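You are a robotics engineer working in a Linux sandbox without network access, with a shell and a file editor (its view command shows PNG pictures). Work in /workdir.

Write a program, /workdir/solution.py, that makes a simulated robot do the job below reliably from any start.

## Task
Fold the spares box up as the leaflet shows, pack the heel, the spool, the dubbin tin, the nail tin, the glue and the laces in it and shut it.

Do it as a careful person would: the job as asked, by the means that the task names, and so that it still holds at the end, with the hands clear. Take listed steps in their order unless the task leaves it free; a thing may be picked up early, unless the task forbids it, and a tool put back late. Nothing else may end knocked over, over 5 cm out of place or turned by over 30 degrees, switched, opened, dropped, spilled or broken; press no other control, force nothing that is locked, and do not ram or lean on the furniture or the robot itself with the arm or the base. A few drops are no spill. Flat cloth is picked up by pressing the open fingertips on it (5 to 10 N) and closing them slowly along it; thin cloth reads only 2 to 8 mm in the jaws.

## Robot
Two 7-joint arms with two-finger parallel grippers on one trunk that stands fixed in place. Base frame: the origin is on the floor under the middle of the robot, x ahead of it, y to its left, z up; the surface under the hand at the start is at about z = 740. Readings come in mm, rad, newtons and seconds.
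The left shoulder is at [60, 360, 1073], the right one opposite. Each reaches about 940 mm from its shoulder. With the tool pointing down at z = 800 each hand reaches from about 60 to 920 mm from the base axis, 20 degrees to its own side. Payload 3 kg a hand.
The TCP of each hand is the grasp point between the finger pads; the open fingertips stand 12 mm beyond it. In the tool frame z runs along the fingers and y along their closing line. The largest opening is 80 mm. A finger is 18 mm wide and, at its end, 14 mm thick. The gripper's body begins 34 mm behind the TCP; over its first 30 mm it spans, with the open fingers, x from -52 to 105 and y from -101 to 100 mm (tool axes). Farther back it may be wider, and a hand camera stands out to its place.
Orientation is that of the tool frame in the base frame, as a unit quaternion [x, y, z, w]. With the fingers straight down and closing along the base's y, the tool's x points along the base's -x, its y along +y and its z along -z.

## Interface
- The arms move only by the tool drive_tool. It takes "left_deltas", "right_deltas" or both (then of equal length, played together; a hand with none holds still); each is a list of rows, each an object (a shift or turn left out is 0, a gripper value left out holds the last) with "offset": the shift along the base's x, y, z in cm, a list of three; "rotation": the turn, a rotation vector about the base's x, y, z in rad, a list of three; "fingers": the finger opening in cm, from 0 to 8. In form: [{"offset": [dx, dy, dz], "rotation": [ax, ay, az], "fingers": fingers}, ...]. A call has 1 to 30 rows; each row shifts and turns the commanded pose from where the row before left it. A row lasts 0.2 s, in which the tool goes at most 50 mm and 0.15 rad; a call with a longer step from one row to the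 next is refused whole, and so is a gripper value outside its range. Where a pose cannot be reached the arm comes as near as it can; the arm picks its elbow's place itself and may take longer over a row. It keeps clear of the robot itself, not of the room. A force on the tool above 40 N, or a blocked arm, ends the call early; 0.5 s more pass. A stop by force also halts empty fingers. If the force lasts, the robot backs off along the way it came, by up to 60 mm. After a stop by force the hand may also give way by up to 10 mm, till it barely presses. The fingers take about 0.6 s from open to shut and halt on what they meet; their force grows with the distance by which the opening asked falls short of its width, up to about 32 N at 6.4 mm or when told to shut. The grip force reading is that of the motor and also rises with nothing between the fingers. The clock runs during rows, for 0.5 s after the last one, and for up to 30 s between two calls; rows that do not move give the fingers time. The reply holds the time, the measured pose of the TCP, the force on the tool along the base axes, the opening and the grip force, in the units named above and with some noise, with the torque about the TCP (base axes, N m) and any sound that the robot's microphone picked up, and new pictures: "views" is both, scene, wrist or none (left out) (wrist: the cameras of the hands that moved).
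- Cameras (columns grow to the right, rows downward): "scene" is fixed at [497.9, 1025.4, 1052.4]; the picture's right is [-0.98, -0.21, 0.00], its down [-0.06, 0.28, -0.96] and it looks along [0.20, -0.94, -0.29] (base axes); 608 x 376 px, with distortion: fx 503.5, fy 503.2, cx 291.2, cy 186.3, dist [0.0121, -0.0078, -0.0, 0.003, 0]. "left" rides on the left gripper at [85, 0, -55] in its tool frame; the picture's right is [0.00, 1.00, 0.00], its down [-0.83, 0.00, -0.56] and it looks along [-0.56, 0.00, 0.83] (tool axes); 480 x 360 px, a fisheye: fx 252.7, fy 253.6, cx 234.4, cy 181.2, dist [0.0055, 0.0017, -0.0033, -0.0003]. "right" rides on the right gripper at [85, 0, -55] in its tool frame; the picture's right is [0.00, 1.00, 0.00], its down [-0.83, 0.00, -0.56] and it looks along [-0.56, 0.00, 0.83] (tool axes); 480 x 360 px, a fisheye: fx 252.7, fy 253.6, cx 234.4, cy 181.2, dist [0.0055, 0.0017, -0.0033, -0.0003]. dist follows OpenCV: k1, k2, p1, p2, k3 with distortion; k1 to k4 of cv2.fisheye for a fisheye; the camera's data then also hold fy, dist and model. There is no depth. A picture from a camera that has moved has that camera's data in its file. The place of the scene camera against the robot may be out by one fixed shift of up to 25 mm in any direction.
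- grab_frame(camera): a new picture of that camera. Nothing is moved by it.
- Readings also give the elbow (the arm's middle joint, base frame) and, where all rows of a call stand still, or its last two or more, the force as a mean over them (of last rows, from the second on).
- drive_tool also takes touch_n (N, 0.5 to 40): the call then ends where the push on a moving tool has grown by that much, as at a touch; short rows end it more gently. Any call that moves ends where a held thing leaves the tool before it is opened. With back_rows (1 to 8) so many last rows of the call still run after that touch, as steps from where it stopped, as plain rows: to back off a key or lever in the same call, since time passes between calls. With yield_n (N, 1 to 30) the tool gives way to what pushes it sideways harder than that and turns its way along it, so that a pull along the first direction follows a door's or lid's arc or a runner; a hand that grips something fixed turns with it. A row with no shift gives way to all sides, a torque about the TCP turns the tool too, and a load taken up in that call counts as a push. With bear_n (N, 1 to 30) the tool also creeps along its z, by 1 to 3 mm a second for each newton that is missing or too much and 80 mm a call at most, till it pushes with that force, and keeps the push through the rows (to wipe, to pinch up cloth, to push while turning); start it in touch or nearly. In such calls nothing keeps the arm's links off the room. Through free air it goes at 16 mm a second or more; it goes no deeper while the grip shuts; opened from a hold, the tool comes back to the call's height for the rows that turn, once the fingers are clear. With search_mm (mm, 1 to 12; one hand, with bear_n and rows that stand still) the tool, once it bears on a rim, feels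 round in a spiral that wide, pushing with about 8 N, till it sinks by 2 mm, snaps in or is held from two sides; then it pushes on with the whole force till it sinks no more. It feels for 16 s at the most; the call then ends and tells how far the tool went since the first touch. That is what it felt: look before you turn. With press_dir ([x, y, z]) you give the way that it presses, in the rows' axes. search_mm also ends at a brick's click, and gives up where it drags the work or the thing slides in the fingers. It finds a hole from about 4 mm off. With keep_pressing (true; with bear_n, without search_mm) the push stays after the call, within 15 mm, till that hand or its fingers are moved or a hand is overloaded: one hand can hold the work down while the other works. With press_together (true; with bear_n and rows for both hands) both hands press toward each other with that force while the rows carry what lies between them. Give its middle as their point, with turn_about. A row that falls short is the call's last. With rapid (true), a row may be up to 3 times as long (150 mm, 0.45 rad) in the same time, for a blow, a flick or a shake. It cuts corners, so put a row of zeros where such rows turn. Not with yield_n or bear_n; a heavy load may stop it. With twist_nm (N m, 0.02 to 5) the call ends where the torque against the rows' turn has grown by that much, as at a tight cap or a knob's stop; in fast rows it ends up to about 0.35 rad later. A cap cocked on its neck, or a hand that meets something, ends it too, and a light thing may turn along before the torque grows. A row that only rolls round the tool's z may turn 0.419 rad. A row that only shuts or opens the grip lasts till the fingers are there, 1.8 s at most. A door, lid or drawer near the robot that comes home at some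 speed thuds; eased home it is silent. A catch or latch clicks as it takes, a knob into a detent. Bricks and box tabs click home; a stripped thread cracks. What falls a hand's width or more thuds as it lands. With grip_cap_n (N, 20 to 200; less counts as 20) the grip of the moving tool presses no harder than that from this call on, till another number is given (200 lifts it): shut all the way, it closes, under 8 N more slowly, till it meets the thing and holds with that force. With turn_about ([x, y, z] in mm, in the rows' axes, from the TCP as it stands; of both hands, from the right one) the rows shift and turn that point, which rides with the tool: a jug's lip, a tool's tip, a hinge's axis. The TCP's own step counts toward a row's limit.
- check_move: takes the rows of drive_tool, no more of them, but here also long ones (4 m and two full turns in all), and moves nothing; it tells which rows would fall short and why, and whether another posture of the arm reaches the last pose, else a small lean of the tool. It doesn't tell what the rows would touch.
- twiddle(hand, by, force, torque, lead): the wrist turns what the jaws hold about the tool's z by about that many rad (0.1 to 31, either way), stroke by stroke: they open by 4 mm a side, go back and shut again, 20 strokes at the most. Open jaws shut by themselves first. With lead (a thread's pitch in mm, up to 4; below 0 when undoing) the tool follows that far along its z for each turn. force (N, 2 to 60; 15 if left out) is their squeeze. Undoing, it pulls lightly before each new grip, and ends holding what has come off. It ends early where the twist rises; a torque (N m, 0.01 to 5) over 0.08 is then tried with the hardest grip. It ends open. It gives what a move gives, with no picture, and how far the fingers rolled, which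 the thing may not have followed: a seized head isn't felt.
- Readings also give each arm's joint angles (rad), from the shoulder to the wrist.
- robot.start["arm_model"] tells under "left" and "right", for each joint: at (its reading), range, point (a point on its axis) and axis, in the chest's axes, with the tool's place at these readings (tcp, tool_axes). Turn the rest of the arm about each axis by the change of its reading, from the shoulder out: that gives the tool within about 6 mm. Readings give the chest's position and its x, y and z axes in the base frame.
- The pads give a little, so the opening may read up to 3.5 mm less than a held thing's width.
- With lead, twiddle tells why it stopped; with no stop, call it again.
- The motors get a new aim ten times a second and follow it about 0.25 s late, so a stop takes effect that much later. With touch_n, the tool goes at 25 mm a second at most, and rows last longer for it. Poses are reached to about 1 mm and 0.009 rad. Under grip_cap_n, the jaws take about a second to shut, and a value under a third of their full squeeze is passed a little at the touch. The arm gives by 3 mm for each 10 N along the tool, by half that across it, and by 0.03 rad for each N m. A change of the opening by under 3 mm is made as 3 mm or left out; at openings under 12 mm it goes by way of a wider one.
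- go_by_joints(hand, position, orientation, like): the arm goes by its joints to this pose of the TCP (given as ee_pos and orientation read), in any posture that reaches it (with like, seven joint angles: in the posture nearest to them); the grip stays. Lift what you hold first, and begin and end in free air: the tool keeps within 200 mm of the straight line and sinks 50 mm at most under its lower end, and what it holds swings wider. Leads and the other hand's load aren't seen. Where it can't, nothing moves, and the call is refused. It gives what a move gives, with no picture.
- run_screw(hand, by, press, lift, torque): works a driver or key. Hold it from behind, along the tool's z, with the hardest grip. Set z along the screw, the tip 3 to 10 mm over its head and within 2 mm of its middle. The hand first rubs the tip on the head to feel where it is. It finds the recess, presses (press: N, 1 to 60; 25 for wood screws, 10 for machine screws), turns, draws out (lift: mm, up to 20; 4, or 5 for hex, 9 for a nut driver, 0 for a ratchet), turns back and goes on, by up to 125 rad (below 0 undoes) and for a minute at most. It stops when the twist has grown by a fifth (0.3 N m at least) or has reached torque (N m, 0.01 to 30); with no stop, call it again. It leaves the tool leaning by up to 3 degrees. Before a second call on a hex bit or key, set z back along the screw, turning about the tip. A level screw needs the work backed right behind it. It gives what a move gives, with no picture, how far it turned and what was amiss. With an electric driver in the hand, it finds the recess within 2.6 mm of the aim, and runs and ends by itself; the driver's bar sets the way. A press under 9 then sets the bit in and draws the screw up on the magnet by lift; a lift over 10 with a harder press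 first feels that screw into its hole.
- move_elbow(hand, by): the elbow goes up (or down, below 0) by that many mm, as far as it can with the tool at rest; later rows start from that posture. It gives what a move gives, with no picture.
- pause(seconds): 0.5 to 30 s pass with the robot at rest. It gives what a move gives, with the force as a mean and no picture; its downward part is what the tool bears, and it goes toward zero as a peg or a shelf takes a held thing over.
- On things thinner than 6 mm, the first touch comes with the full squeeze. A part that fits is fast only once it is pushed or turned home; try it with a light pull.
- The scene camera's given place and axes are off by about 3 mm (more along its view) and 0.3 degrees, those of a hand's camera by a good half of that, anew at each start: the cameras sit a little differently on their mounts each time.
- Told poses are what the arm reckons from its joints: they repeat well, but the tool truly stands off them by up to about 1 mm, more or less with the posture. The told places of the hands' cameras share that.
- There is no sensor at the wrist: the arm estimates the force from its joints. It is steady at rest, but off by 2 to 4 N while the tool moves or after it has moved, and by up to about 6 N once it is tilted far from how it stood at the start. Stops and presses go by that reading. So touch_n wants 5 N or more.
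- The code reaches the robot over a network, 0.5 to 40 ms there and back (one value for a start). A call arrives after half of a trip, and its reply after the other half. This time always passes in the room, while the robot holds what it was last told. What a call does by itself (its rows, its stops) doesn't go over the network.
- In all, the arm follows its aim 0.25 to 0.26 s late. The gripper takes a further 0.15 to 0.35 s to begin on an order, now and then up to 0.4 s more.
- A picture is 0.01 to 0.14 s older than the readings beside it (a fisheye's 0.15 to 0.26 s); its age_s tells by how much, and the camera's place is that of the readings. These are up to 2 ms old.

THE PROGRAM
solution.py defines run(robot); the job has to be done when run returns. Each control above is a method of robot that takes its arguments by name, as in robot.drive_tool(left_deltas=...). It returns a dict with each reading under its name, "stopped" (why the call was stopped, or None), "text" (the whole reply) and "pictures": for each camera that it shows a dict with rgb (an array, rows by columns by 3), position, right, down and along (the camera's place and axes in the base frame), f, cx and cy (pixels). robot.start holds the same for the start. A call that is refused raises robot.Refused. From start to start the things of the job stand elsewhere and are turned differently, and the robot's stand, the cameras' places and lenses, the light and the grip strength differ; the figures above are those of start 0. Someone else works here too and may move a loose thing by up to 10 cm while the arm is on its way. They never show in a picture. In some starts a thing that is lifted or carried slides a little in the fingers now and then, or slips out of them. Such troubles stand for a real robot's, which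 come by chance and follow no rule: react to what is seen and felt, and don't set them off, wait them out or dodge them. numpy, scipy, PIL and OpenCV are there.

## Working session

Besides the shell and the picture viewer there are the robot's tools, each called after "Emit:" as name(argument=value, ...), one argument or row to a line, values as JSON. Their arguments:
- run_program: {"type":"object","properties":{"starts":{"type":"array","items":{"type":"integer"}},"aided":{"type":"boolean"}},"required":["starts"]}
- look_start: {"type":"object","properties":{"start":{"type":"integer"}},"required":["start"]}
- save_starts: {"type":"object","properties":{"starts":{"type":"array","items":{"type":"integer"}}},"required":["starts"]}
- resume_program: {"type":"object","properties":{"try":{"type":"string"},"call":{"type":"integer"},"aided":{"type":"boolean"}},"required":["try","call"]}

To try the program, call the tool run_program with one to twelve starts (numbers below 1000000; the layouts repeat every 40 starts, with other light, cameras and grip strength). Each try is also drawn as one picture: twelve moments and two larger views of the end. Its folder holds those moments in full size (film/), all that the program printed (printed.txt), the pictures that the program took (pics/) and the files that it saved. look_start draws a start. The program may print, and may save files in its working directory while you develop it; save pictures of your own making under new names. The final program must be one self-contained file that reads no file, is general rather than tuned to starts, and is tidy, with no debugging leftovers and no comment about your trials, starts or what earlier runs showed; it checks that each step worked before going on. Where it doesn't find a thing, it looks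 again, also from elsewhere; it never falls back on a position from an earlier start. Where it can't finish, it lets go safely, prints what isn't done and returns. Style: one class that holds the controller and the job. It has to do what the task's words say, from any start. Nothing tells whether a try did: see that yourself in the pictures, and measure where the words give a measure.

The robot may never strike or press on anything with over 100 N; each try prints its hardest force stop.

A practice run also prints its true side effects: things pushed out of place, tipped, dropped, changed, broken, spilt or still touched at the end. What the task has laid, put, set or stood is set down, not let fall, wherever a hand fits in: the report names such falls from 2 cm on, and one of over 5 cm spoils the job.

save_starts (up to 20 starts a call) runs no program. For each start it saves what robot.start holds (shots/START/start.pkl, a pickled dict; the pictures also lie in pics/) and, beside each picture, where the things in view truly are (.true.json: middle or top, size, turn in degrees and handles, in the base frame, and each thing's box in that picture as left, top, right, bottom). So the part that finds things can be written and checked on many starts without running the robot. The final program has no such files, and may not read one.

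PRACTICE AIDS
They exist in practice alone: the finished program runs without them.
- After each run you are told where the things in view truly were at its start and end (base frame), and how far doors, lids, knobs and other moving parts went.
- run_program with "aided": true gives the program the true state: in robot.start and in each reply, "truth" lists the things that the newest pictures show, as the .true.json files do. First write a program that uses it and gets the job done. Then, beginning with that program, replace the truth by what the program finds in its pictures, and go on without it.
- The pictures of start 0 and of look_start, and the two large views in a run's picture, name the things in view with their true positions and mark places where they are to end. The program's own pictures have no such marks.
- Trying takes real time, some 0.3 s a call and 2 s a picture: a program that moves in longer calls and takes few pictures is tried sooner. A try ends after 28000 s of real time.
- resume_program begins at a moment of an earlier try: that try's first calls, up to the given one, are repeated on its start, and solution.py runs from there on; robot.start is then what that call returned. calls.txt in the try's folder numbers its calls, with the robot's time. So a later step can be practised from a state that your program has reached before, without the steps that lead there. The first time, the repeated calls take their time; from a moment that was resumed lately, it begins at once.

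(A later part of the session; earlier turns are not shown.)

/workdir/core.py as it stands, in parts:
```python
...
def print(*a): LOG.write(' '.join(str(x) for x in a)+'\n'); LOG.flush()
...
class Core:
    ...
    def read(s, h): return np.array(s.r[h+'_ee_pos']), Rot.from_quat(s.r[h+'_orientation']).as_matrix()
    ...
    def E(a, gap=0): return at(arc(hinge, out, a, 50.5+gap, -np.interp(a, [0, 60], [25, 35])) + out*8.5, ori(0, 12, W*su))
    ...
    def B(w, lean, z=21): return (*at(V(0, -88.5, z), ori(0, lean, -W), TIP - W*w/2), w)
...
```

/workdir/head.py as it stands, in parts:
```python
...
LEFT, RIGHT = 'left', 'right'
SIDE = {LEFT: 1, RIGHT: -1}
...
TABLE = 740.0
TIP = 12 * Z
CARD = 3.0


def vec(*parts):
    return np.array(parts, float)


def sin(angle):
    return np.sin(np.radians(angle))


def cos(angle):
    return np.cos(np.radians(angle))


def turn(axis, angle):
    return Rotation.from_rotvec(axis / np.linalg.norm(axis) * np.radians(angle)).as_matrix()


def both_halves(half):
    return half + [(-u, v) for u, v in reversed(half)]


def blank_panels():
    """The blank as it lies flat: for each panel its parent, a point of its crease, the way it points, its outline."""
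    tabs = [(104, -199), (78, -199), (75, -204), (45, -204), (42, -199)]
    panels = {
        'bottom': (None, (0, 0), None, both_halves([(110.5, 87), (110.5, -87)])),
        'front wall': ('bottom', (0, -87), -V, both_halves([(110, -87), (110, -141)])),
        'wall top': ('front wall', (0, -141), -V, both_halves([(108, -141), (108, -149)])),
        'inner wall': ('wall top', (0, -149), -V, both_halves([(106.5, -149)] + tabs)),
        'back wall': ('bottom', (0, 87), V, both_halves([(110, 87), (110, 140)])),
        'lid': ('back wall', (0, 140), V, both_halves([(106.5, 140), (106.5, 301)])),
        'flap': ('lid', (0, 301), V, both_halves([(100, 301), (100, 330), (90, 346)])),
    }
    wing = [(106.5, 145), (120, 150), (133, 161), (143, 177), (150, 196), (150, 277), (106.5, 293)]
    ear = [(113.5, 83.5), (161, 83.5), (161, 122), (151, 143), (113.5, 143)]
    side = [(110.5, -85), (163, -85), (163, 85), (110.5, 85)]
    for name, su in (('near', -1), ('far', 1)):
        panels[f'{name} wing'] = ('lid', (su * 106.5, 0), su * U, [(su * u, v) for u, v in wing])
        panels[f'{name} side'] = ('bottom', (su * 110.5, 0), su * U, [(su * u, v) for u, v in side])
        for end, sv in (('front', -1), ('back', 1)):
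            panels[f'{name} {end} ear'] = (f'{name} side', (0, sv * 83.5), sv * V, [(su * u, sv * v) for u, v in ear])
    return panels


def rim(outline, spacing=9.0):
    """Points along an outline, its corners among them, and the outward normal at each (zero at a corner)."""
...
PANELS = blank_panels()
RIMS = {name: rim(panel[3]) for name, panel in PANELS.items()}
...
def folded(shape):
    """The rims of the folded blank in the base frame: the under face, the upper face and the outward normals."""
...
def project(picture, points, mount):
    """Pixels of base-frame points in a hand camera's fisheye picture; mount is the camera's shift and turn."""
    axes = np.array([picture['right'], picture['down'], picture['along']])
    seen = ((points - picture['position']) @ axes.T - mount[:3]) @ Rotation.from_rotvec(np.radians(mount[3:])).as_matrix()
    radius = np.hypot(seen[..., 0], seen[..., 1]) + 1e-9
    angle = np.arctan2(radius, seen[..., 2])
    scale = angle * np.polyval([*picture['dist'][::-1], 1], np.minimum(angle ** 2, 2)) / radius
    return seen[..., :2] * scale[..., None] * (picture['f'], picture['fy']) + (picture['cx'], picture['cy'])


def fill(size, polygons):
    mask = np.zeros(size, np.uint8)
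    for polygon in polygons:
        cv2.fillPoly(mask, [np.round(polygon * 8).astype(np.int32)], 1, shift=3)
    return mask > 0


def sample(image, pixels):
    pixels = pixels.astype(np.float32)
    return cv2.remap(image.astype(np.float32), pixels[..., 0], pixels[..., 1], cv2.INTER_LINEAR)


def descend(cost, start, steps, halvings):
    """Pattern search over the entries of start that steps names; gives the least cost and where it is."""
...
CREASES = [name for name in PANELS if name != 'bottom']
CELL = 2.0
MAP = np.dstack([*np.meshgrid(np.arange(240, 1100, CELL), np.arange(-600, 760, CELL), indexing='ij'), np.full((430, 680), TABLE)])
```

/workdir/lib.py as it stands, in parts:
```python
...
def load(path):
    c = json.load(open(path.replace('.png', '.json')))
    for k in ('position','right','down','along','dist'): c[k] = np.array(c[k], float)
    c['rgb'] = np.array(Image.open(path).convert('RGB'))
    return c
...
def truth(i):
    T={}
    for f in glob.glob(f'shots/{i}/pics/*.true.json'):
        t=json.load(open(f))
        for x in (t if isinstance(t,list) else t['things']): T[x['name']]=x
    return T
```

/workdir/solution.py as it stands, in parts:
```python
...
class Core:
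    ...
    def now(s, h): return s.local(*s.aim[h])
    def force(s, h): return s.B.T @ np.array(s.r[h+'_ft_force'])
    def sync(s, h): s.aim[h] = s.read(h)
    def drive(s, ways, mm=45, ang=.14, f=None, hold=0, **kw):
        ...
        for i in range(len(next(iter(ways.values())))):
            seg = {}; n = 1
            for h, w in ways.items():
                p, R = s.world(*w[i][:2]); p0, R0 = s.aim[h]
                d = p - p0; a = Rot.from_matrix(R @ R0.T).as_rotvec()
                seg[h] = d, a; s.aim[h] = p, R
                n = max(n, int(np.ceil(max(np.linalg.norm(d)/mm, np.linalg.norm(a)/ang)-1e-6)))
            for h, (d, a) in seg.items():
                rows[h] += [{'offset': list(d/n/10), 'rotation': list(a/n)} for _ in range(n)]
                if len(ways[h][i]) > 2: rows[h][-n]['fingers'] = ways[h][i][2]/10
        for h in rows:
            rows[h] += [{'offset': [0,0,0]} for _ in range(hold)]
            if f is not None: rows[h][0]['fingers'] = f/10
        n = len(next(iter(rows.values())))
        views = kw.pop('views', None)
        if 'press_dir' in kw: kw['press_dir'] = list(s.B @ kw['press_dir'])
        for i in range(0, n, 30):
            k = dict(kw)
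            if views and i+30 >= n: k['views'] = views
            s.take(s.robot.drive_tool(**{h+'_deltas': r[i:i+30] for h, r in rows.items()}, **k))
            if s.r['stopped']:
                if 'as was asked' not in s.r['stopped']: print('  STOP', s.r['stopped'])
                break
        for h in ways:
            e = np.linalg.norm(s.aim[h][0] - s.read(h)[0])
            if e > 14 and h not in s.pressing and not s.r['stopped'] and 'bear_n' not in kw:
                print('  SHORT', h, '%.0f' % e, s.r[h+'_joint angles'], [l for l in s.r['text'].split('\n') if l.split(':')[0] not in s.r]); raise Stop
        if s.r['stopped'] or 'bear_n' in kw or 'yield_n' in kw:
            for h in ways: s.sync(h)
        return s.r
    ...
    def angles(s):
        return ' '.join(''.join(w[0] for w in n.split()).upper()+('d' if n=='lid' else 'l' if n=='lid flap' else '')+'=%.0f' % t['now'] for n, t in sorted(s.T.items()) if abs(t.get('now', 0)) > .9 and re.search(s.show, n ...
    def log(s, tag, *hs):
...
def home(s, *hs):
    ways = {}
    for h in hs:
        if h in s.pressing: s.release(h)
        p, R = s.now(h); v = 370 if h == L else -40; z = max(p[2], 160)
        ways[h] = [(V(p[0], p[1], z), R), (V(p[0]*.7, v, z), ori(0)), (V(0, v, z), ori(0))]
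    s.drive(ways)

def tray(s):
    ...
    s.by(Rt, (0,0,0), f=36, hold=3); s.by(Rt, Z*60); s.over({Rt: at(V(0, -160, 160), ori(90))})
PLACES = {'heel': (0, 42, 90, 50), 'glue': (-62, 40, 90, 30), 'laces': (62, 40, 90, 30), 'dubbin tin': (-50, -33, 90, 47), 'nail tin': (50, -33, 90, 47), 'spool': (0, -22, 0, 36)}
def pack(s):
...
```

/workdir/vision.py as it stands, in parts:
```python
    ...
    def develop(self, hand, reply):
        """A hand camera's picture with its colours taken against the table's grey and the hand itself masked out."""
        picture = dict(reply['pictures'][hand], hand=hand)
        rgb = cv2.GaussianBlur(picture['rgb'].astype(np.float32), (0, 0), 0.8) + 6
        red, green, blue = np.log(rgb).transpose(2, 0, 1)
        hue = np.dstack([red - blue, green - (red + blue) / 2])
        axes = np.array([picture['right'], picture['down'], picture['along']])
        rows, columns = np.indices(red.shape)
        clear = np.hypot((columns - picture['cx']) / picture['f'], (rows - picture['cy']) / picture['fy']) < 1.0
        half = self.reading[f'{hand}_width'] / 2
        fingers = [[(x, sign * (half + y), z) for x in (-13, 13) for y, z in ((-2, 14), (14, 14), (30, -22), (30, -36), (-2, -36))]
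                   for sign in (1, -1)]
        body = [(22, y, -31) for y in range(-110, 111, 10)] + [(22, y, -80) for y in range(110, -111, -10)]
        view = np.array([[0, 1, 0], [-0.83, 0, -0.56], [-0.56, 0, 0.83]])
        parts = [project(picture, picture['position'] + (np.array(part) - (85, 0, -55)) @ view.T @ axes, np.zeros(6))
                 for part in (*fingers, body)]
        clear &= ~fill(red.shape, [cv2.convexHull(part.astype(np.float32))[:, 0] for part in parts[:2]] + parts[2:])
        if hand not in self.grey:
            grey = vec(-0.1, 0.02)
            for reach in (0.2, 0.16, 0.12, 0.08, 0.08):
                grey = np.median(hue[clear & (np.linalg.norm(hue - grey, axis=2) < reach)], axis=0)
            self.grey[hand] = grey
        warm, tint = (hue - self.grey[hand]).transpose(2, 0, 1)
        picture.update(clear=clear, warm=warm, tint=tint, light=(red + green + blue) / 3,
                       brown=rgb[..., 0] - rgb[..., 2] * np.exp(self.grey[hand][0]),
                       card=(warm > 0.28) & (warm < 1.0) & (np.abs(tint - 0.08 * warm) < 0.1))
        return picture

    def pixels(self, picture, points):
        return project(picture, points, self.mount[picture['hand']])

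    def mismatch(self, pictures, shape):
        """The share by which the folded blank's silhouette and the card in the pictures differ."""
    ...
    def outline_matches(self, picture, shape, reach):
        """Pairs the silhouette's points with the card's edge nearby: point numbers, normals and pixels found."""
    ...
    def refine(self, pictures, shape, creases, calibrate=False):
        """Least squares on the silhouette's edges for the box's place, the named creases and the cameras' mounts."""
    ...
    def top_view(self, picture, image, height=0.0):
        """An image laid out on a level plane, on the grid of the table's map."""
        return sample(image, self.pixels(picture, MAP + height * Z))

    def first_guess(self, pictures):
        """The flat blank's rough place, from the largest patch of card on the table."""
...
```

```bash
cd /workdir && python3 - <<'E'
s=open('head.py').read()
i=s.index("    tabs = ["); j=s.index("    for name, su in (('near'")
s=s[:i]+'''    tabs = [(105, -197), (78, -197), (75, -201.5), (45, -201.5), (42, -197)]
    panels = {
        'bottom': (None, (0, 0), None, both_halves([(111.5, 86.5), (111.5, -86.5)])),
        'front wall': ('bottom', (0, -86.5), -V, both_halves([(111, -86.5), (111, -139.5)])),
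        'wall top': ('front wall', (0, -139.5), -V, both_halves([(109, -139.5), (109, -146.5)])),
        'inner wall': ('wall top', (0, -146.5), -V, both_halves([(107.5, -146.5)] + tabs)),
        'back wall': ('bottom', (0, 86.5), V, both_halves([(111, 86.5), (111, 139.5)])),
        'lid': ('back wall', (0, 139.5), V, both_halves([(107, 139.5), (107, 303)])),
        'flap': ('lid', (0, 303), V, both_halves([(101, 303), (90, 348)])),
    }
    wing = [(107, 145), (121, 151), (134, 162), (144, 178), (151, 197), (151, 280), (107, 296)]
    ear = [(114.5, 83.3), (162, 83.3), (162, 122), (152, 143), (114.5, 143)]
    side = [(111.5, -84), (164.5, -84), (164.5, 84), (111.5, 84)]
'''+s[j:].replace('su * 106.5','su * 107').replace('su * 110.5','su * 111.5').replace('sv * 83.5','sv * 83.3')
open('head.py','w').write(s)
E
cat > t2.py <<'E'
import pickle,time,sys
from lib import truth
exec(open('head.py').read()+'class B:\n'+open('vision.py').read())
np.set_printoptions(precision=2,suppress=True,linewidth=200)
seg=[]
for n,(p,nr) in RIMS.items():
    k=-1
    for q in nr:
        k+=not q.any(); o=PANELS[n][3]; seg.append((n,o[k],o[(k+1)%len(o)]))
res={}; E=[]; M=[]
for i in range(40):
    st=pickle.load(open(f'shots/{i}/start.pkl','rb')); b=B(); b.reading=st; b.grey={}; b.mount={LEFT:np.zeros(6),RIGHT:np.zeros(6)}
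    P=[b.develop(h,st) for h in (LEFT,RIGHT)]
    g=b.first_guess(P); sh,miss=b.refine(P,g,[],True); T=truth(i)['spares box']
    E.append([sh['x']-T['centre'][0],sh['y']-T['centre'][1],sh['yaw']-T['yaw'],np.median(abs(miss))]); M.append(np.r_[b.mount[LEFT],b.mount[RIGHT]])
    un,up,nr=folded(sh); pts=np.vstack([un,up]); nr=np.vstack([nr,nr])
    for p in P:
        idx,ac,fo=b.outline_matches(p,sh,4); a=b.pixels(p,pts[idx]); g=np.sum((b.pixels(p,pts[idx]+nr[idx])-a)*ac,1); d=np.sum((fo-a)*ac,1)/g
        for k,x in zip(idx,d): res.setdefault(seg[k%len(un)],([],[]))[int(k>=len(un))].append(x)
print('err',np.mean(E,0),np.std(E,0)); print('mount',np.mean(M,0),np.std(M,0))
for k in dict.fromkeys(seg):
    if k in res and sum(map(len,res[k]))>25: print(k,*['%s %d %.1f'%(t,len(v),np.median(v)) for t,v in zip(('under','top'),res[k]) if len(v)>8])
E
python3 t2.py
```

```text
err [-0.67  0.22  0.02  0.19] [1.27 0.99 0.3  0.02]
mount [ 0.36  0.23 -0.15 -0.01  0.08  0.01 -0.36 -0.2  -0.01 -0.04  0.02  0.03] [0.51 0.59 1.76 0.07 0.08 0.08 0.52 0.53 1.06 0.08 0.1  0.07]
('inner wall', (107.5, -146.5), (105, -197)) under 10 0.3 top 364 0.7
('inner wall', (105, -197), (78, -197)) under 75 0.5 top 77 0.3
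('inner wall', (75, -201.5), (45, -201.5)) under 117 -1.1 top 114 -1.3
('inner wall', (42, -197), (-42, -197)) under 326 0.3 top 338 0.3
('inner wall', (-45, -201.5), (-75, -201.5)) under 111 -1.1 top 109 -1.2
('inner wall', (-78, -197), (-105, -197)) under 69 0.2 top 69 0.3
('inner wall', (-105, -197), (-107.5, -146.5)) under 214 0.3 top 88 0.4
('lid', (107, 139.5), (107, 303)) top 28 1.9
('flap', (101, 303), (90, 348)) top 176 0.5
('flap', (90, 348), (-90, 348)) top 559 -0.4
('flap', (-90, 348), (-101, 303)) under 30 0.5 top 86 0.7
('near wing', (-134, 162), (-144, 178)) under 43 -1.8
('near wing', (-144, 178), (-151, 197)) under 38 -0.5
('near wing', (-151, 197), (-151, 280)) under 81 0.5 top 103 0.6
('near wing', (-151, 280), (-107, 296)) top 100 -0.2
('near side', (-164.5, -84), (-164.5, 84)) under 247 -0.3 top 192 -0.3
('near front ear', (-162, -83.3), (-162, -122)) under 75 0.2 top 58 0.1
('near front ear', (-162, -122), (-152, -143)) under 44 0.2 top 37 0.5
('near front ear', (-152, -143), (-114.5, -143)) under 99 -0.4 top 102 0.1
('near back ear', (-162, 83.3), (-162, 122)) under 34 0.2 top 31 0.2
('near back ear', (-162, 122), (-152, 143)) top 30 0.6
('near back ear', (-152, 143), (-114.5, 143)) top 70 0.2
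('far wing', (121, 151), (134, 162)) under 10 -0.4 top 29 -0.4
('far wing', (134, 162), (144, 178)) under 12 -1.1 top 75 -1.1
('far wing', (144, 178), (151, 197)) under 10 0.2 top 88 0.1
('far wing', (151, 197), (151, 280)) top 418 0.5
('far wing', (151, 280), (107, 296)) top 193 -0.4
('far side', (164.5, -84), (164.5, 84)) under 18 -0.3 top 1330 -0.4
('far front ear', (162, -83.3), (162, -122)) top 300 0.1
('far front ear', (162, -122), (152, -143)) top 140 0.7
('far front ear', (152, -143), (114.5, -143)) under 144 -0.2 top 160 0.1
('far back ear', (162, 83.3), (162, 122)) top 249 0.2
('far back ear', (162, 122), (152, 143)) top 114 0.3
('far back ear', (152, 143), (114.5, 143)) top 146 -0.2
```

```bash
cd /workdir && cat runs/*/log.txt runs/*/printed.txt 2>/dev/null | grep -o "STOP.*" | sed 's/[0-9.]\+/N/g' | sort | uniq -c | sort -rn | cut -c1-260 | head; grep -h "^dz" runs/0[3-5]*/log.txt | head -20 | tr '\n' ';'; echo; cat runs/047_start30/log.txt | head -32 | cut -c1-170; cat runs/044_start30/log.txt | grep -v "^  q" | cut -c1-150 | tail -42 | head -30
```

```text
      7 STOP stopped in row N (right hand): the force on the tool passed its limit at N N (the readings are from after the stop); the commanded pose is now the measured one
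      7 STOP stopped in row N (left hand): the force on the tool passed its limit at N N (the readings are from after the stop); the commanded pose is now the measured one
      4 STOP stopped in row N (right hand): the held thing left the tool; the commanded pose is now the measured one
      3 STOP stopped in row N (left hand): the force on the tool passed its limit at N N (the readings are from after the stop) (hand on the other arm); the commanded pose is now the measured one
      1 STOP stopped in row N (right hand): the force on the tool passed its limit at N N (the readings are from after the stop) (hand on the other arm); the commanded pose is now the measured one
      1 STOP stopped in row N (left hand): the arm was blocked (hand on something outside); the commanded pose is now the measured one
      1 STOP stopped in row N (left hand): the arm was blocked (arm near the other arm); the commanded pose is now the measured one
dz 0.6 c 2.9 n 10.1;dz 0.2 c 2.0 n 10.1;dz -0.5 c 7.0 n 7.1;dz 0.1 0.4 c 5.0 n 8.8;dz -0.5 0.7 c 6.1 n 8.1;dz 0.2 c 5.1 n 6.1;
frame [519. 111. 740.] 1.0 t=242
  q [ 0.3  0.5  0.   2.4 -0.   0.3 -1.2] [ 0.8  0.4 -0.2  2.3  0.7  0.4 -0.1]
254s over r0,-62,61.4 F1,-3,7  | FW=90 IW=28 WT=72 | 520 110 741 y1 t0 
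  STOP stopped in row 12 (right hand): the held thing left the tool; the commanded pose is now the measured one
257s in r1,-73,40.1 F1,-0,1 S | FW=90 IW=47 WT=98 | 520 111 741 y1 t0 
259s (22, -2) w22.8 r1,-75,37.0 F0,1,9  | FW=90 IW=58 WT=98 | 521 112 741 y1 t0 
260s (17, 1) w20.2 r1,-78,36.6 F1,4,4  | FW=89 IW=63 WT=97 | 521 111 741 y1 t0 
262s (12, 4) w18.6 r1,-79,36.9 F1,9,3  | FW=89 IW=68 WT=93 | 520 111 741 y1 t0 
265s lean 8 w15.2 r0,-82,37.6 F-2,-3,4  | FW=89 IW=86 WT=81 | 521 111 741 y1 t0 
268s lean -6 w16.6 r1,-79,38.7 F-3,-5,14  | FW=90 IW=91 WT=76 | 521 111 741 y1 t0 
270s lean 0 w9.0 r1,-82,38.4 F-4,-8,10  | FW=90 IW=109 WT=72 | 521 112 741 y1 t0 
271s level w9.0 r1,-82,38.4 F-2,0,8  | FW=90 IW=108 WT=72 | 521 112 741 y1 t0 
273s down w9.0 r1,-83,38.3 F1,-1,3 S | FW=90 IW=108 WT=72 | 521 112 741 y1 t0 
278s open r0,-83,88.2 F-2,0,1  | FW=90 IW=104 WT=75 | 521 112 741 y1 t0 
280s seat r-1,-81,69.4 F-7,-3,17  | FW=90 IW=99 WT=80 | 521 112 741 y1 t0 click, click
286s alone  | FW=90 IW=99 WT=80 | 521 112 741 y1 t0 
frame [521. 112. 740.] 1.0 t=286
290s pinch w9.2 r-1,-85,39.7 F0,-1,0  | FW=90 IW=99 LBE=95 RBE=95 WT=81 | 521 110 742 y1 t0 
293s dragged r-0,-85,39.7 F0,-0,0  | FW=90 IW=99 LBE=95 RBE=95 WT=81 | 524 0 742 y1 t0 
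296s tilted r-1,-94,40.7 F-1,-1,1  | FW=90 IW=99 LBE=95 RBE=95 WT=81 | 523 -3 763 y1 t14 
  q [-0.1  0.5  0.   2.4  1.1  0.7 -2.6] [0.2 0.5 0.3 2.3 0.3 0.2 0.2]
301s under l-0,345,27.9 F-0,0,-1  | FW=90 IW=99 LBE=95 Ld=-1 RBE=95 WT=81 | 523 -3 762 y1 t13 
304s down r-0,-84,40.0 F1,-5,-0 l-1,345,27.9 F-1,1,-2  | FW=90 IW=99 LBE=95 Ld=5 RBE=95 WT=81 | 523 0 742 y1 t0 
308s lift l-1,307,127.0 F-1,0,-3  | FW=90 IW=99 LBE=95 Ld=15 LFl=3 RBE=95 WT=81 | 523 1 742 y1 t0 
312s lift l-0,223,204.6 F-1,1,-2  | FW=90 IW=99 LBE=95 Ld=14 LFl=3 RBE=95 WT=81 | 523 1 743 y1 t1 
315s held l-0,223,204.5 F-1,1,-2  | FW=90 IW=99 LBE=95 Ld=12 LFl=3 RBE=95 WT=81 | 523 1 743 y1 t1 
  q [ 0.  -0.   0.1  2.5  0.9  0.8 -2.1] [0.5 0.5 0.  2.2 0.  0.4 0.5]
322s rest  | FW=90 IW=99 LBE=95 LFl=1 RBE=95 WT=81 | 523 1 742 y1 t0 
frame [523.   1. 740.] 1.0 t=328
333s under r-157,248,15.4 F-4,-1,0  | BW=17 FW=90 IW=98 LBE=95 LFl=1 RBE=95 WT=81 | 523 1 741 y1 t0 
  q [0.2 0.5 0.  2.  0.1 0.9 0.2] [ 1.3  0.8 -0.1  1.7 -0.6  0.5  1.7]
340s held l45,215,17.4 F-4,-1,18 r-157,248,15.4 F-1,0,-0  | BW=15 FW=90 IW=98 LBE=95 LLW=18 LFl=1 RBE=95 RLW=2 WT=81 | 525 2 765 y1 t15 
258s relax r0,-70,40.7 F-1,-1,3  | FW=88 IW=39 LBE=95 LFE=90 LS=92 RBE=94 RFE=90 RS=91 WT=94 | 520 110 741 y1 t0 
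262s shut w18.4 r0,-80,40.0 F0,4,9  | FW=89 IW=65 LBE=96 LFE=90 LS=92 RBE=94 RFE=90 RS=91 WT=96 | 521 110 741 y1 t0 
264s relax r0,-70,40.1 F-1,-1,3  | FW=88 IW=48 LBE=96 LFE=90 LS=92 RBE=94 RFE=90 RS=91 WT=87 | 521 110 741 y1 t0 
269s shut w18.6 r-0,-80,37.3 F-0,4,1  | FW=89 IW=72 LBE=96 LFE=90 LS=92 RBE=94 RFE=90 RS=91 WT=91 | 521 110 742 y1 t0 
270s relax r-1,-69,39.8 F-3,-0,2  | FW=90 IW=52 LBE=97 LFE=90 LS=92 RBE=95 RFE=90 RS=91 WT=83 | 521 111 741 y1 t0 
274s shut w15.6 r-0,-80,39.2 F2,4,6  | FW=89 IW=85 LBE=97 LFE=90 LS=92 RBE=95 RFE=90 RS=91 WT=81 | 522 111 741 y1 t0 
276s relax r-1,-70,40.0 F-1,-2,2  | FW=87 IW=60 LBE=97 LFE=90 LS=92 RBE=95 RFE=90 RS=91 WT=77 | 522 111 741 y1 t0 
281s shut w13.2 r-0,-81,39.1 F2,2,6  | FW=90 IW=98 LBE=98 LFE=90 LS=91 RBE=96 RFE=90 RS=91 WT=73 | 522 112 741 y1 t0 
289s seat r-1,-78,69.3 F-6,-4,16  | FW=90 IW=104 LBE=98 LFE=90 LS=91 RBE=96 RFE=90 RS=91 WT=71 | 522 112 741 y1 t0 
frame [522. 112. 740.] 1.0 t=294
298s pinch w0.0 r-0,-82,41.0 F1,-1,4  | FW=21 IW=81 LBE=96 LFE=92 LS=53 RBE=95 RFE=92 RS=53 WT=78 | 521 139 742 y2 t0 
301s dragged r-0,-82,40.9 F-0,-0,3  | FW=20 IW=85 LBE=96 LFE=90 LS=53 RBE=95 RFE=90 RS=52 WT=75 | 524 30 742 y1 t0 
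304s tilted r0,-92,41.4 F-0,-2,1  | FW=15 IW=80 LBE=96 LFE=87 LS=48 RBE=95 RFE=87 RS=48 WT=71 | 524 28 742 y1 t0 
309s under l-1,345,27.7 F-2,1,-0  | FW=15 IW=79 LBE=96 LFE=86 LS=48 RBE=95 RFE=86 RS=48 WT=72 | 523 28 742 y1 t0 
312s down r-0,-82,40.7 F-1,-2,2 l-1,345,27.7 F-2,1,-0  | FW=20 IW=82 LBE=96 LFE=90 LS=48 RBE=95 RFE=90 RS=48 WT=77 | 523 32 742 y1 t0 
316s lift l-1,306,127.3 F-1,-1,-2  | FW=20 IW=83 LBE=96 LFE=90 LS=48 RBE=95 RFE=90 RS=48 WT=76 | 523 32 742 y1 t0 
320s lift l-1,223,204.6 F-1,1,-2  | FW=20 IW=83 LBE=96 LFE=90 LS=48 RBE=95 RFE=90 RS=48 WT=76 | 523 32 742 y1 t0 
323s held l-1,223,204.5 F-1,1,-2  | FW=20 IW=83 LBE=96 LFE=90 LS=48 RBE=95 RFE=90 RS=48 WT=76 | 523 32 742 y1 t0 
330s rest  | FW=20 IW=83 LBE=96 LFE=90 LS=48 RBE=95 RFE=90 RS=48 WT=76 | 523 32 742 y1 t0 
frame [523.  40. 740.] 1.0 t=336
340s under r-157,251,15.4 F-1,-0,0  | FW=24 IW=79 LBE=95 LFE=93 LS=47 RBE=94 RFE=93 RS=47 WT=71 | 523 40 742 y1 t0 
348s held l44,215,17.4 F-5,-1,17 r-157,251,15.9 F-1,-1,0  | FW=24 IW=79 LBE=95 LFE=93 LS=47 RBE=94 RFE=93 RS=47 WT=71 | 523 40 742 y1 t0 
350s 40 r-149,251,24.6 F-2,-2,-1  | FW=24 IW=79 LBE=95 LFE=93 LS=47 RBE=94 RFE=93 RS=47 WT=71 | 523 40 742 y1 t0 
352s 78 r-127,251,39.4 F-2,-2,1  | FW=24 IW=79 LBE=95 LFE=93 LS=47 RBE=94 RFE=93 RS=47 WT=71 | 523 40 742 y1 t0 
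354s 172 r-90,251,17.6 F-3,-1,4  | FW=24 IW=79 LBE=95 LFE=93 LS=47 RBE=94 RFE=93 RS=47 WT=71 | 523 40 742 y1 t0 
362s rest  | FW=24 IW=79 LBE=95 LFE=93 LS=47 RBE=94 RFE=93 RS=47 WT=71 | 523 40 742 y1 t0 
frame [523.  40. 740.] 1.0 t=367
371s under l156,245,15.9 F1,-1,-3  | FW=25 IW=78 LBE=95 LFE=93 LS=47 RBE=94 RFE=93 RS=47 WT=71 | 523 40 742 y1 t0 
378s held r-42,187,18.0 F-5,-4,18 l156,245,15.7 F1,-2,-1  | FW=25 IW=78 LBE=95 LFE=93 LS=47 RBE=94 RFE=93 RS=47 WT=71 | 523 40 742 y1 t0 
380s 40 l149,245,24.2 F1,-0,-2  | FW=25 IW=78 LBE=95 LFE=94 LS=47 RBE=94 RFE=93 RS=47 WT=71 | 523 40 742 y1 t0 
```

```bash
cd /workdir && python3 - <<'E'
s=open('head.py').read()
for a,b in (("(105, -197), (78, -197), (75, -201.5), (45, -201.5), (42, -197)","(105.5, -197.3), (78, -197.3), (75, -200.3), (45, -200.3), (42, -197.3)"),("(107.5, -146.5)","(108, -146.5)"),
 ("(101, 303), (90, 348)","(101.5, 303), (90.5, 347.6)"),("(134, 162), (144, 178), (151, 197), (151, 280)","(133, 163), (144, 178), (151.5, 197), (151.5, 279.5)"),("164.5","164.2"),("(162, 83.3), (162, 122), (152, 143)","(162.2, 83.3), (162.2, 123), (152.5, 143)")): s=s.replace(a,b)
s=s.replace('''TIP = 12 * Z
CARD = 3.0
''','''CARD = 3.0
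TIP = 12 * Z
FINGER = 8.5
RIGHT_SHOULDER = np.array([60.0, -360.0, TABLE])
REACH = 785.0
WRIST = 210.0
HAND_HULL = np.array([(x, y, z) for x in (-20, 20) for y in (-101, -50, 50, 101) for z in (-34, -115)]
                     + [(95, 0, -48), (110, 0, -77), (-52, 0, -45), (90, 0, -140), (-90, 0, -140), (0, 90, -140), (0, -90, -140)])
''')
s+='''def round_outline(diameter):
    return [(diameter / 2 * cos(angle), diameter / 2 * sin(angle)) for angle in range(0, 360, 20)]


# For each spare: its outline, the heights between which its colour shows, and its place and the hand's yaw in the box.
CARTON = [(30, 15), (-30, 15), (-30, -15), (30, -15)]
HEEL = [(26.5, 25), (-7, 25), (-17, 21.5), (-24, 14), (-26.5, 5), (-26.5, -5), (-24, -14), (-17, -21.5), (-7, -25), (26.5, -25)]
SPARES = {
    'heel': (HEEL, (0, 16), (0, 42), 90),
    'glue': (CARTON, (0, 18), (-62, 40), 90),
    'laces': (CARTON, (0, 18), (62, 40), 90),
    'dubbin tin': (round_outline(47), (0, 17), (-50, -33), 90),
    'nail tin': (round_outline(47), (0, 17), (50, -33), 90),
    'spool': (round_outline(36), (22, 22), (0, -22), 0),
}


def posture(yaw, lean=0, toward=U):
    """Fingers down. At yaw 0 the jaws close along v and the camera faces the robot; the hand's top leans toward."""
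    return turn(np.cross(Z, toward), lean) @ turn(Z, yaw) @ np.diag([-1.0, 1.0, -1.0])


def at(point, axes, part=TIP):
    """The tool's pose that puts a part of the hand at a point."""
    return point - axes @ part, axes


def arc(crease, out, angle, radius, under=0.0):
    """A point of a panel that pointed along out and is folded up by angle, so far under its middle plane."""
    return crease + (out * cos(angle) + Z * sin(angle)) * radius + (out * sin(angle) - Z * cos(angle)) * under


def pad(point, out, opening):
    """The pose with the outer pad's lower edge at a point, tilted just enough for that edge to bite."""
    return at(point, posture(0, 4.2, out), TIP + posture(0).T @ out * opening / 2)


def flank(point, out, yaw, lean):
    """The pose with the inner flank of the shut fingertips at a point, the hand leaning out."""
    return at(point, posture(yaw, lean, out), TIP - posture(yaw).T @ out * FINGER)


def wedge(crease, out, length, yaw, angle, lean, reach):
    """The pose in which the fingers' flank carries a panel at an angle, their tips reaching so far past its edge."""
    if angle + lean >= 90:
        return flank(arc(crease, out, angle, length - reach, CARD / 2), out, yaw, lean)
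    return flank(arc(crease, out, angle, length, CARD / 2) - (out * sin(lean) + Z * cos(lean)) * reach, out, yaw, lean)


def shifted(pose, shift):
    return pose[0] + shift, pose[1]


EAR, WALL, LID, TUCK = 59.7, 53.0, 163.5, 44.5
BACK_CREASE = vec(0, 86.5, 1.5)
LID_CREASE = BACK_CREASE + WALL * Z


def under_lid(back, lid, lean, reach):
    """The left hand's pose that carries the lid's end while the back wall and the lid are folded by these angles."""
    return wedge(arc(BACK_CREASE, V, back, WALL), V, LID, -90, back + lid, lean, reach)


def on_lid(gape, radius, yaw, lean, opening=0):
    """The left hand's pose and opening with a fingertip on the lid, which gapes by that angle."""
    axes = posture(yaw, lean, V)
    across = (-opening / 2 - 11, -opening / 2) if yaw == 0 else (-11, 11)
    corners = [axes @ vec(x, y, TIP[2]) for x in (-FINGER, FINGER) for y in across]
    lowest = min(corners, key=lambda corner: corner @ (V * sin(gape) + Z * cos(gape)))
    return (arc(LID_CREASE, V, 180 - gape, radius, CARD / 2) - lowest) * (0, 1, 1), axes, opening


def astride(gape, play=1.0):
    """As on_lid, with the other finger behind the back wall, so that the box can't be pushed away."""
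    poses = [on_lid(gape, 60, 0, np.interp(gape, (0, 28), (28, 42)), opening) for opening in np.arange(30, 80.1, 0.5)]
    return min(poses, key=lambda pose: abs((pose[0] + pose[1] @ (TIP + V * pose[2] / 2))[1] - 88 - play))


def on_flap(gape, angle, radius=30):
    """The right hand's pose with its fingertips on the flap's outside."""
    return flank(arc(arc(LID_CREASE, V, 180 - gape, LID), V, 180 - gape + angle, radius, CARD / 2), -V, 90, 25)


'''
open('head.py','w').write(s)
E
cat > motion.py <<'E'
class BoxPacker:
    def __init__(self, robot):
        self.robot = robot
        self.reading = robot.start
        self.origin, self.axes = TABLE * Z, np.eye(3)
        self.aim = {hand: self.measured(hand) for hand in SIDE}
        self.pressing = set()
        self.grey = {}
        self.mount = {hand: np.zeros(6) for hand in SIDE}
        self.shape = None
        self.places = {}
        self.packed = []
        self.holding = None
        self.table_edge = self.leaflet = self.clutter = None

    # Moving

    def measured(self, hand):
        return np.array(self.reading[f'{hand}_ee_pos']), Rotation.from_quat(self.reading[f'{hand}_orientation']).as_matrix()

    def to_base(self, pose):
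        return self.origin + self.axes @ pose[0], self.axes @ pose[1]

    def to_box(self, pose):
        return self.axes.T @ (pose[0] - self.origin), self.axes.T @ pose[1]

    def pose(self, hand):
        return self.to_box(self.aim[hand])

    def force(self, hand):
        return self.axes.T @ self.reading[f'{hand}_ft_force']

    def opening(self, hand):
        return self.reading[f'{hand}_width']

    def cut_up(self, ways, pace, swing):
        """Cuts the hands' ways into rows, in step: for each row and hand a base-frame pose and an opening or None."""
        rows, last = [], dict(self.aim)
        for poses in zip(*ways.values()):
            legs = {}
            for hand, pose in zip(ways, poses):
                place, axes = self.to_base(pose)
                legs[hand] = place - last[hand][0], Rotation.from_matrix(axes @ last[hand][1].T).as_rotvec(), (*pose, None)[2]
            count = max(1, *(int(np.ceil(max(np.linalg.norm(shift) / pace, np.linalg.norm(spin) / swing)))
                             for shift, spin, _ in legs.values()))
            rows += [{hand: (last[hand][0] + shift * share, Rotation.from_rotvec(spin * share).as_matrix() @ last[hand][1], jaws)
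                      for hand, (shift, spin, jaws) in legs.items()} for share in np.arange(1, count + 1) / count]
            last = rows[-1]
        return rows

    def drive(self, ways, pace=45.0, swing=0.14, jaws=None, rest=0, **options):
        """Takes each hand through its poses, at pace mm and swing rad a row. Tells whether a touch ended the move."""
        rows = self.cut_up(ways, pace, swing)
        rows += rows[-1:] * rest
        while rows:
            deltas = {f'{hand}_deltas': [] for hand in ways}
            for row in rows[:30]:
                for hand, (place, axes, opening) in row.items():
                    delta = {'offset': list((place - self.aim[hand][0]) / 10),
                             'rotation': list(Rotation.from_matrix(axes @ self.aim[hand][1].T).as_rotvec())}
                    if opening is not None or jaws is not None:
                        delta['fingers'] = (jaws if opening is None else opening) / 10
                    deltas[f'{hand}_deltas'].append(delta)
                    self.aim[hand] = place, axes
            self.reading = self.robot.drive_tool(**deltas, **options)
            stop = self.reading['stopped']
            short = [hand for hand in set(ways) - self.pressing if np.linalg.norm(self.aim[hand][0] - self.measured(hand)[0]) > 14]
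            if stop or short or 'bear_n' in options:
                self.aim.update({hand: self.measured(hand) for hand in ways})
            if not stop:
                if short and 'bear_n' not in options:
                    raise RuntimeError(f'the {short[0]} hand fell short of its pose')
                rows = rows[30:]
            elif 'as was asked' in stop:
                return True
            elif 'left the tool' in stop and not self.holding:
                rows = rows[int(stop.split('row ')[1].split()[0]):]
            else:
                raise RuntimeError(stop)
        return False

    def move(self, hand, *poses, **options):
        return self.drive({hand: poses}, **options)

    def shift(self, hand, shift, **options):
        return self.move(hand, shifted(self.pose(hand), shift), **options)

    def stay(self, hand, rows, **options):
        self.shift(hand, 0, rest=rows, **options)

    def travel(self, goals, height=130.0, **options):
        """Takes hands up, across and down to their goals. A lone hand crosses in its own lane, clear of the other."""
        for hand in self.pressing & set(goals):
            self.release(hand)
        ways = {}
        for hand, (place, axes) in goals.items():
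            start, start_axes = self.pose(hand)
            top, side = max(height, place[2]), SIDE[hand]
            yaws = [(np.degrees(np.arctan2(-each[1, 0], -each[0, 0])) + 180 + 45 * side) % 360 - 180 - 45 * side
                    for each in (start_axes, axes)]
            if abs(yaws[1] - yaws[0]) > 120:
                halfway = posture(np.mean(yaws))
            else:
                halfway = Rotation.from_matrix([start_axes, axes]).mean().as_matrix()
            begin, end = vec(*start[:2], max(top, start[2])), vec(*place[:2], top)
            corners = [begin.copy(), end.copy()]
            if len(goals) == 1 and np.linalg.norm((place - start)[:2]) > 70 and abs(place[0] - start[0]) > 40:
                lane = side * self.pose(LEFT if hand == RIGHT else RIGHT)[0][1] + 260
                for corner in corners:
                    corner[1] = side * max(lane, side * corner[1])
            way = [(begin, start_axes), (corners[0], start_axes), (sum(corners) / 2, halfway), (corners[1], axes), (end, axes), (place, axes)]
            ways[hand] = way
        moving = [i for i in range(6) if i in (2, 3, 5) or any(
            np.linalg.norm(way[i][0] - (way[i - 1] if i else self.pose(hand))[0]) > 1 for hand, way in ways.items())]
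        self.drive({hand: [way[i] for i in moving] for hand, way in ways.items()}, **options)

    def press(self, hand, newtons):
        """Bears straight down and keeps the push up while the other hand works."""
        self.stay(hand, 3, bear_n=newtons, keep_pressing=True, press_dir=[0, 0, -1])
        self.pressing.add(hand)

    def release(self, hand, way=30 * Z):
        self.shift(hand, way, rest=1)
        self.aim[hand] = self.measured(hand)
        self.pressing.discard(hand)

    def withdraw(self):
        """Sets down what is held, and draws both hands out from under any panel and up."""
        if self.holding:
            self.holding = None
            self.shift(RIGHT, -Z * max(self.pose(RIGHT)[0][2] - 16, 0), pace=5, touch_n=6)
            self.stay(RIGHT, 3, jaws=min(self.opening(RIGHT) + 10, 80))
        for hand in sorted(SIDE, key=lambda each: each in self.pressing):
            if hand in self.pressing:
                self.release(hand)
            if self.pose(hand)[0][2] < 125:
                self.stay(hand, 2, jaws=min(self.opening(hand) + 12, 80))
                self.shift(hand, -self.pose(hand)[1][:, 2] * 60, pace=12)
                self.shift(hand, Z * max(150 - self.pose(hand)[0][2], 0))

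E
cat >> vision.py <<'E'

    def photograph(self, views, jaws=0):
        """Takes the hands to their views, each a base-frame place and a yaw, and a picture from each."""
        goals = {hand: self.to_box((vec(x, y, TABLE + z), posture(yaw))) for hand, (x, y, z, yaw) in views.items()}
        self.travel(goals, jaws=jaws, rest=2)
        return [self.develop(hand, self.robot.grab_frame(camera=hand)) for hand in views]

    def photograph_box(self, shape, aside=0):
        x = np.clip(shape['x'], 480, 600) + aside
        behind, height = (300, 270) if shape['inner wall'] > 70 else (240, 230)
        return self.photograph({LEFT: (x, shape['y'] + behind, height, -90), RIGHT: (x, shape['y'] - 200, 230, 90)})

    def adopt(self, shape, misses):
        """Takes a fitted shape as the box's, if enough of its outline was found where it should be."""
        if len(misses) < 90 or np.median(np.abs(misses)) > 0.8:
            return False
        self.shape, self.origin, self.axes = shape, vec(shape['x'], shape['y'], TABLE), turn(Z, shape['yaw'])
        return True

    def locate(self, expected):
        """Finds the box's place and the angles of its creases; expected holds what the last step should have made."""
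        hoped = {**self.shape, **expected}
        creases = [name for name in CREASES if name in expected or abs(self.shape[name]) > 4]
        steps = {'x': 4, 'y': 4, 'yaw': 2, **dict.fromkeys(creases, 8)}
        for aside in (0, -60, 60):
            pictures = self.photograph_box(hoped, aside)
            fits = [descend(lambda shape: self.mismatch(pictures, shape), guess, steps, 2) for guess in (hoped, self.shape)]
            shape, misses = self.refine(pictures, min(fits, key=lambda fit: fit[0])[1], creases)
            if self.adopt(shape, misses):
                return pictures
            hoped = {**hoped, 'x': shape['x'], 'y': shape['y'], 'yaw': shape['yaw']}
        raise RuntimeError("the box can't be made out")

    def survey(self):
        """Finds the blank, the table's edge, the leaflet and the spares, and calibrates both cameras on the blank."""
        first = [self.develop(hand, self.robot.start) for hand in SIDE]
        pictures = first
        for aside in (0, -60, 60):
            guess = self.first_guess(pictures)
            x, y = (min(guess['x'], 600), guess['y']) if guess else (550, 200)
            wide = self.photograph({LEFT: (x - 40 + aside, y + 60, 260, 0), RIGHT: (560 + aside, -300, 300, 90)}, jaws=80)
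            pictures = wide
            guess = self.first_guess(wide)
            if guess:
                pictures = wide + self.photograph_box(guess, aside)
                if self.adopt(*self.refine(pictures, guess, [], calibrate=True)):
                    break
        else:
            raise RuntimeError("the blank can't be found")
        self.map_table(*wide)
        for name in SPARES:
            self.spot(name, [wide[1], pictures[3], first[1], wide[0]])

    def background(self, picture, key, height=0.0):
        """A level view of one of a picture's channels, where it is valid, and the local median there."""
        seen = self.top_view(picture, picture['clear'], height) > 0.9
        view = self.top_view(picture, picture[key], height)
        level = np.median(view[seen])
        coarse = np.clip(np.where(seen, view - level, 0) * 80 + 128, 0, 255).astype(np.uint8)
        return view, seen, (cv2.medianBlur(coarse, 61) - 128.0) / 80 + level

    def map_table(self, left, right):
        """The table's front edge, the leaflet's outline, and what lies or can't be seen on the right."""
        light, seen, usual_light = self.background(right, 'light')
        warm, _, usual_warm = self.background(right, 'warm')
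        strip = (MAP[0, :, 1] > -420) & (MAP[0, :, 1] < -120)
        step = sum(np.median(np.abs(view[4:, strip] - view[:-4, strip]), axis=1) for view in (light, warm))
        step *= (MAP[2:-2, 0, 0] < 540) & (seen[2:-2, strip].mean(axis=1) > 0.6)
        self.table_edge = MAP[np.flatnonzero(step > min(0.12, 0.5 * step.max())).max(), 0, 0]
        odd = (np.abs(light - usual_light) > 0.15) | (np.abs(warm - usual_warm) > 0.12)
        self.clutter = odd | ~seen | (MAP[..., 0] < self.table_edge)

        light, warm = (self.top_view(left, left[key]) for key in ('light', 'warm'))
        plain = (self.top_view(left, left['clear']) > 0.9) & (np.abs(warm - 0.05) < 0.2) & (MAP[..., 0] > self.table_edge + 20)
        table = np.median(light[plain & (MAP[..., 0] < self.table_edge + 320)])
        white = plain & (light > table + 0.22) & (MAP[..., 0] > self.table_edge + 280)
        white = cv2.morphologyEx(white.astype(np.uint8), cv2.MORPH_OPEN, np.ones((3, 3)))
        count, labels, stats, _ = cv2.connectedComponentsWithStats(cv2.morphologyEx(white, cv2.MORPH_CLOSE, np.ones((7, 7))))
        if count < 2:
            raise RuntimeError("the leaflet can't be found")
        self.leaflet = cv2.convexHull(MAP[labels == 1 + np.argmax(stats[1:, cv2.CC_STAT_AREA])][:, :2].astype(np.float32))

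    def colour_of(self, name, picture, height):
        """Where a level view shows the colour of a spare, and where it shows anything at all."""
        light, seen, usual = self.background(picture, 'light', height)
        warm, tint = (self.top_view(picture, picture[key], height) for key in ('warm', 'tint'))
        return seen & {
            'heel': (light < usual - 0.35) & (np.abs(warm - 0.1) < 0.28) & (np.abs(tint + 0.04) < 0.11),
            'glue': (warm > 0.7) & (tint > 0.2),
            'laces': warm < -0.46,
            'dubbin tin': (tint > 0.13) & (warm < 0.35),
            'nail tin': (tint < -0.12) & (warm > 0.3),
            'spool': (light > usual + 0.2) & (np.abs(warm - 0.1) < 0.2) & (np.abs(tint) < 0.08),
        }[name], seen

    def find(self, name, picture, height=1.5):
        """The best fit of a spare's silhouette to a patch of its colour: the share that differs, its place and yaw."""
        outline, heights = np.array(SPARES[name][0], float), SPARES[name][1]
        colour, seen = self.colour_of(name, picture, height)
        count, labels, stats, _ = cv2.connectedComponentsWithStats(cv2.morphologyEx(colour.astype(np.uint8), cv2.MORPH_CLOSE, np.ones((5, 5))))
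        camera = picture['position'] + self.mount[picture['hand']][:3] @ [picture['right'], picture['down'], picture['along']]
        above = camera[2] - TABLE - height
        area = cv2.contourArea(outline.astype(np.float32)) / CELL ** 2
        fits = [(1.0, None, 0.0)]
        for label in 1 + np.flatnonzero((stats[1:, cv2.CC_STAT_AREA] > 0.3 * area) & (stats[1:, cv2.CC_STAT_AREA] < 2.5 * area)):
            cells = MAP[labels == label][:, :2]
            corner = cells.mean(axis=0) - 60
            patch = fill((120, 120), [cv2.convexHull((cells - corner).astype(np.float32))[:, 0]])
            valid = sample(seen, (np.dstack(np.indices((120, 120))) + corner[::-1] - MAP[0, 0, 1::-1]) / CELL) > 0.5

            def differ(fit):
                points = outline @ turn(Z, fit['yaw'])[:2, :2].T + (fit['x'], fit['y']) - camera[:2]
                points = np.vstack([points * above / (above - z) for z in heights]) + camera[:2] - corner
                drawn = fill(patch.shape, [cv2.convexHull(points.astype(np.float32))[:, 0]])
                return (np.count_nonzero((drawn ^ patch) & valid) + 0.2 * np.count_nonzero(drawn & ~valid)) / np.count_nonzero(drawn | patch)

            x, y = camera[:2] + (corner + 60 - camera[:2]) * (1 - np.mean(heights) / above)
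            guess = min(({'x': x, 'y': y, 'yaw': yaw} for yaw in range(0, 360, 15)), key=differ)
            share, fit = descend(differ, guess, {'x': 2, 'y': 2, 'yaw': 8}, 2)
            place = vec(fit['x'], fit['y'], TABLE)
            taken = any(np.linalg.norm(place - other[0]) < 20 for each, other in self.places.items() if each != name and name == 'spool')
            if place[0] > self.table_edge and not taken and cv2.pointPolygonTest(self.leaflet, tuple(place[:2]), False) < 0:
                fits.append((share, place, fit['yaw']))
        return min(fits, key=lambda fit: fit[0])

    def spot(self, name, pictures):
        """Notes where the pictures show a spare, and tells whether they do."""
        share, place, yaw = min((self.find(name, picture) for picture in pictures), key=lambda fit: fit[0])
        if share < 0.25:
            self.places[name] = place, yaw
        return share < 0.25

    def view_of(self, place, height):
        """The right hand's view of a place, drawn in to where the arm reaches."""
        offset = place - RIGHT_SHOULDER
        x, y, _ = RIGHT_SHOULDER + offset * min(1, (REACH - 30) / np.linalg.norm(offset))
        return {RIGHT: (min(x, self.leaflet[:, 0, 0].min() - 70), y, height, 90)}

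    def sight(self, name):
        """Finds a spare from close above. Where it isn't any more, the right hand searches the table."""
        lookouts = [vec(x, y, TABLE) for y in (-250, -50, -400) for x in (self.table_edge + 100, self.table_edge + 320)]
        for _ in range(len(lookouts) + 3):
            if name in self.places:
                before = self.places.pop(name)[0]
                if self.spot(name, self.photograph(self.view_of(before, 130), jaws=80)):
                    if np.linalg.norm(self.places[name][0] - before) < 30:
                        return
            elif lookouts:
                self.spot(name, self.photograph(self.view_of(lookouts.pop(0), 280), jaws=80))
        raise RuntimeError(f"the {name} can't be found")

E
cat > job.py <<'E'
    # Handling the spares

    def best_grasp(self, name):
        """The roomiest grasp of a spare that the arm reaches: its base-frame pose, width and whether it suits the box."""
        place, yaw = self.places[name]
        outline = np.array(SPARES[name][0], float)
        others = [vec(1e4, 1e4)]
        for other, (middle, other_yaw) in self.places.items():
            if other != name:
                others += list((middle + rim(SPARES[other][0])[0] @ turn(Z, other_yaw).T)[:, :2])
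        if self.shape['inner wall'] > 70:
            others += list((self.origin + rim(both_halves([(110, 84), (110, -84)]))[0] @ self.axes.T)[:, :2])
        inward = (RIGHT_SHOULDER - place) / np.linalg.norm(RIGHT_SHOULDER - place)
        beyond = max(np.linalg.norm(RIGHT_SHOULDER - place) - REACH, 0)
        options = []
        for twist in range(0, 360, 15 if len(outline) > len(HEEL) else 90):
            heading = (yaw + twist + 60) % 360 - 60
            width = np.ptp(outline @ vec(-sin(twist), cos(twist)))
            along, across = turn(Z, heading).T[:2]
            lean = np.degrees(np.arcsin(min(beyond / (WRIST * abs(along @ inward) + 1e-6), 1)))
            if heading > 200 or lean > 28:
                continue
            grip = place + Z * (SPARES[name][1][1] / 2 + 11.5)
            axes = posture(heading, lean, along * np.sign(along @ inward))
            fingers = [(place + across * sign * (width / 2 + 13.5))[:2] for sign in (1, -1)]
            room = np.linalg.norm(np.array(others)[:, None] - fingers, axis=2).min() - 11
            hull = grip + HAND_HULL @ axes.T
            room = min(room, *(-cv2.pointPolygonTest(self.leaflet, (x - 0.5 * (z - TABLE), y), True) - 8 for x, y, z in hull))
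            suits = lean < 1 and width < 52
            options.append((min(room, 8) + 3 * suits - 0.1 * lean - 0.01 * abs(heading - 90), (grip, axes), width, suits))
        if not options:
            raise RuntimeError(f'the {name} is out of reach')
        return max(options, key=lambda option: option[0])[1:]

    def pick(self, name):
        """Grasps a spare and lifts it just clear of the others. Tells whether the grasp suits the box."""
        self.sight(name)
        pose, width, suits = self.best_grasp(name)
        pose = self.to_box(pose)
        self.travel({RIGHT: shifted(pose, 26 * Z)}, height=110, jaws=min(width + 16, 80))
        if self.move(RIGHT, pose, pace=5, touch_n=8):
            raise RuntimeError(f'a finger landed on something beside the {name}')
        self.stay(RIGHT, 4, jaws=0, grip_cap_n=22)
        if self.opening(RIGHT) < 12:
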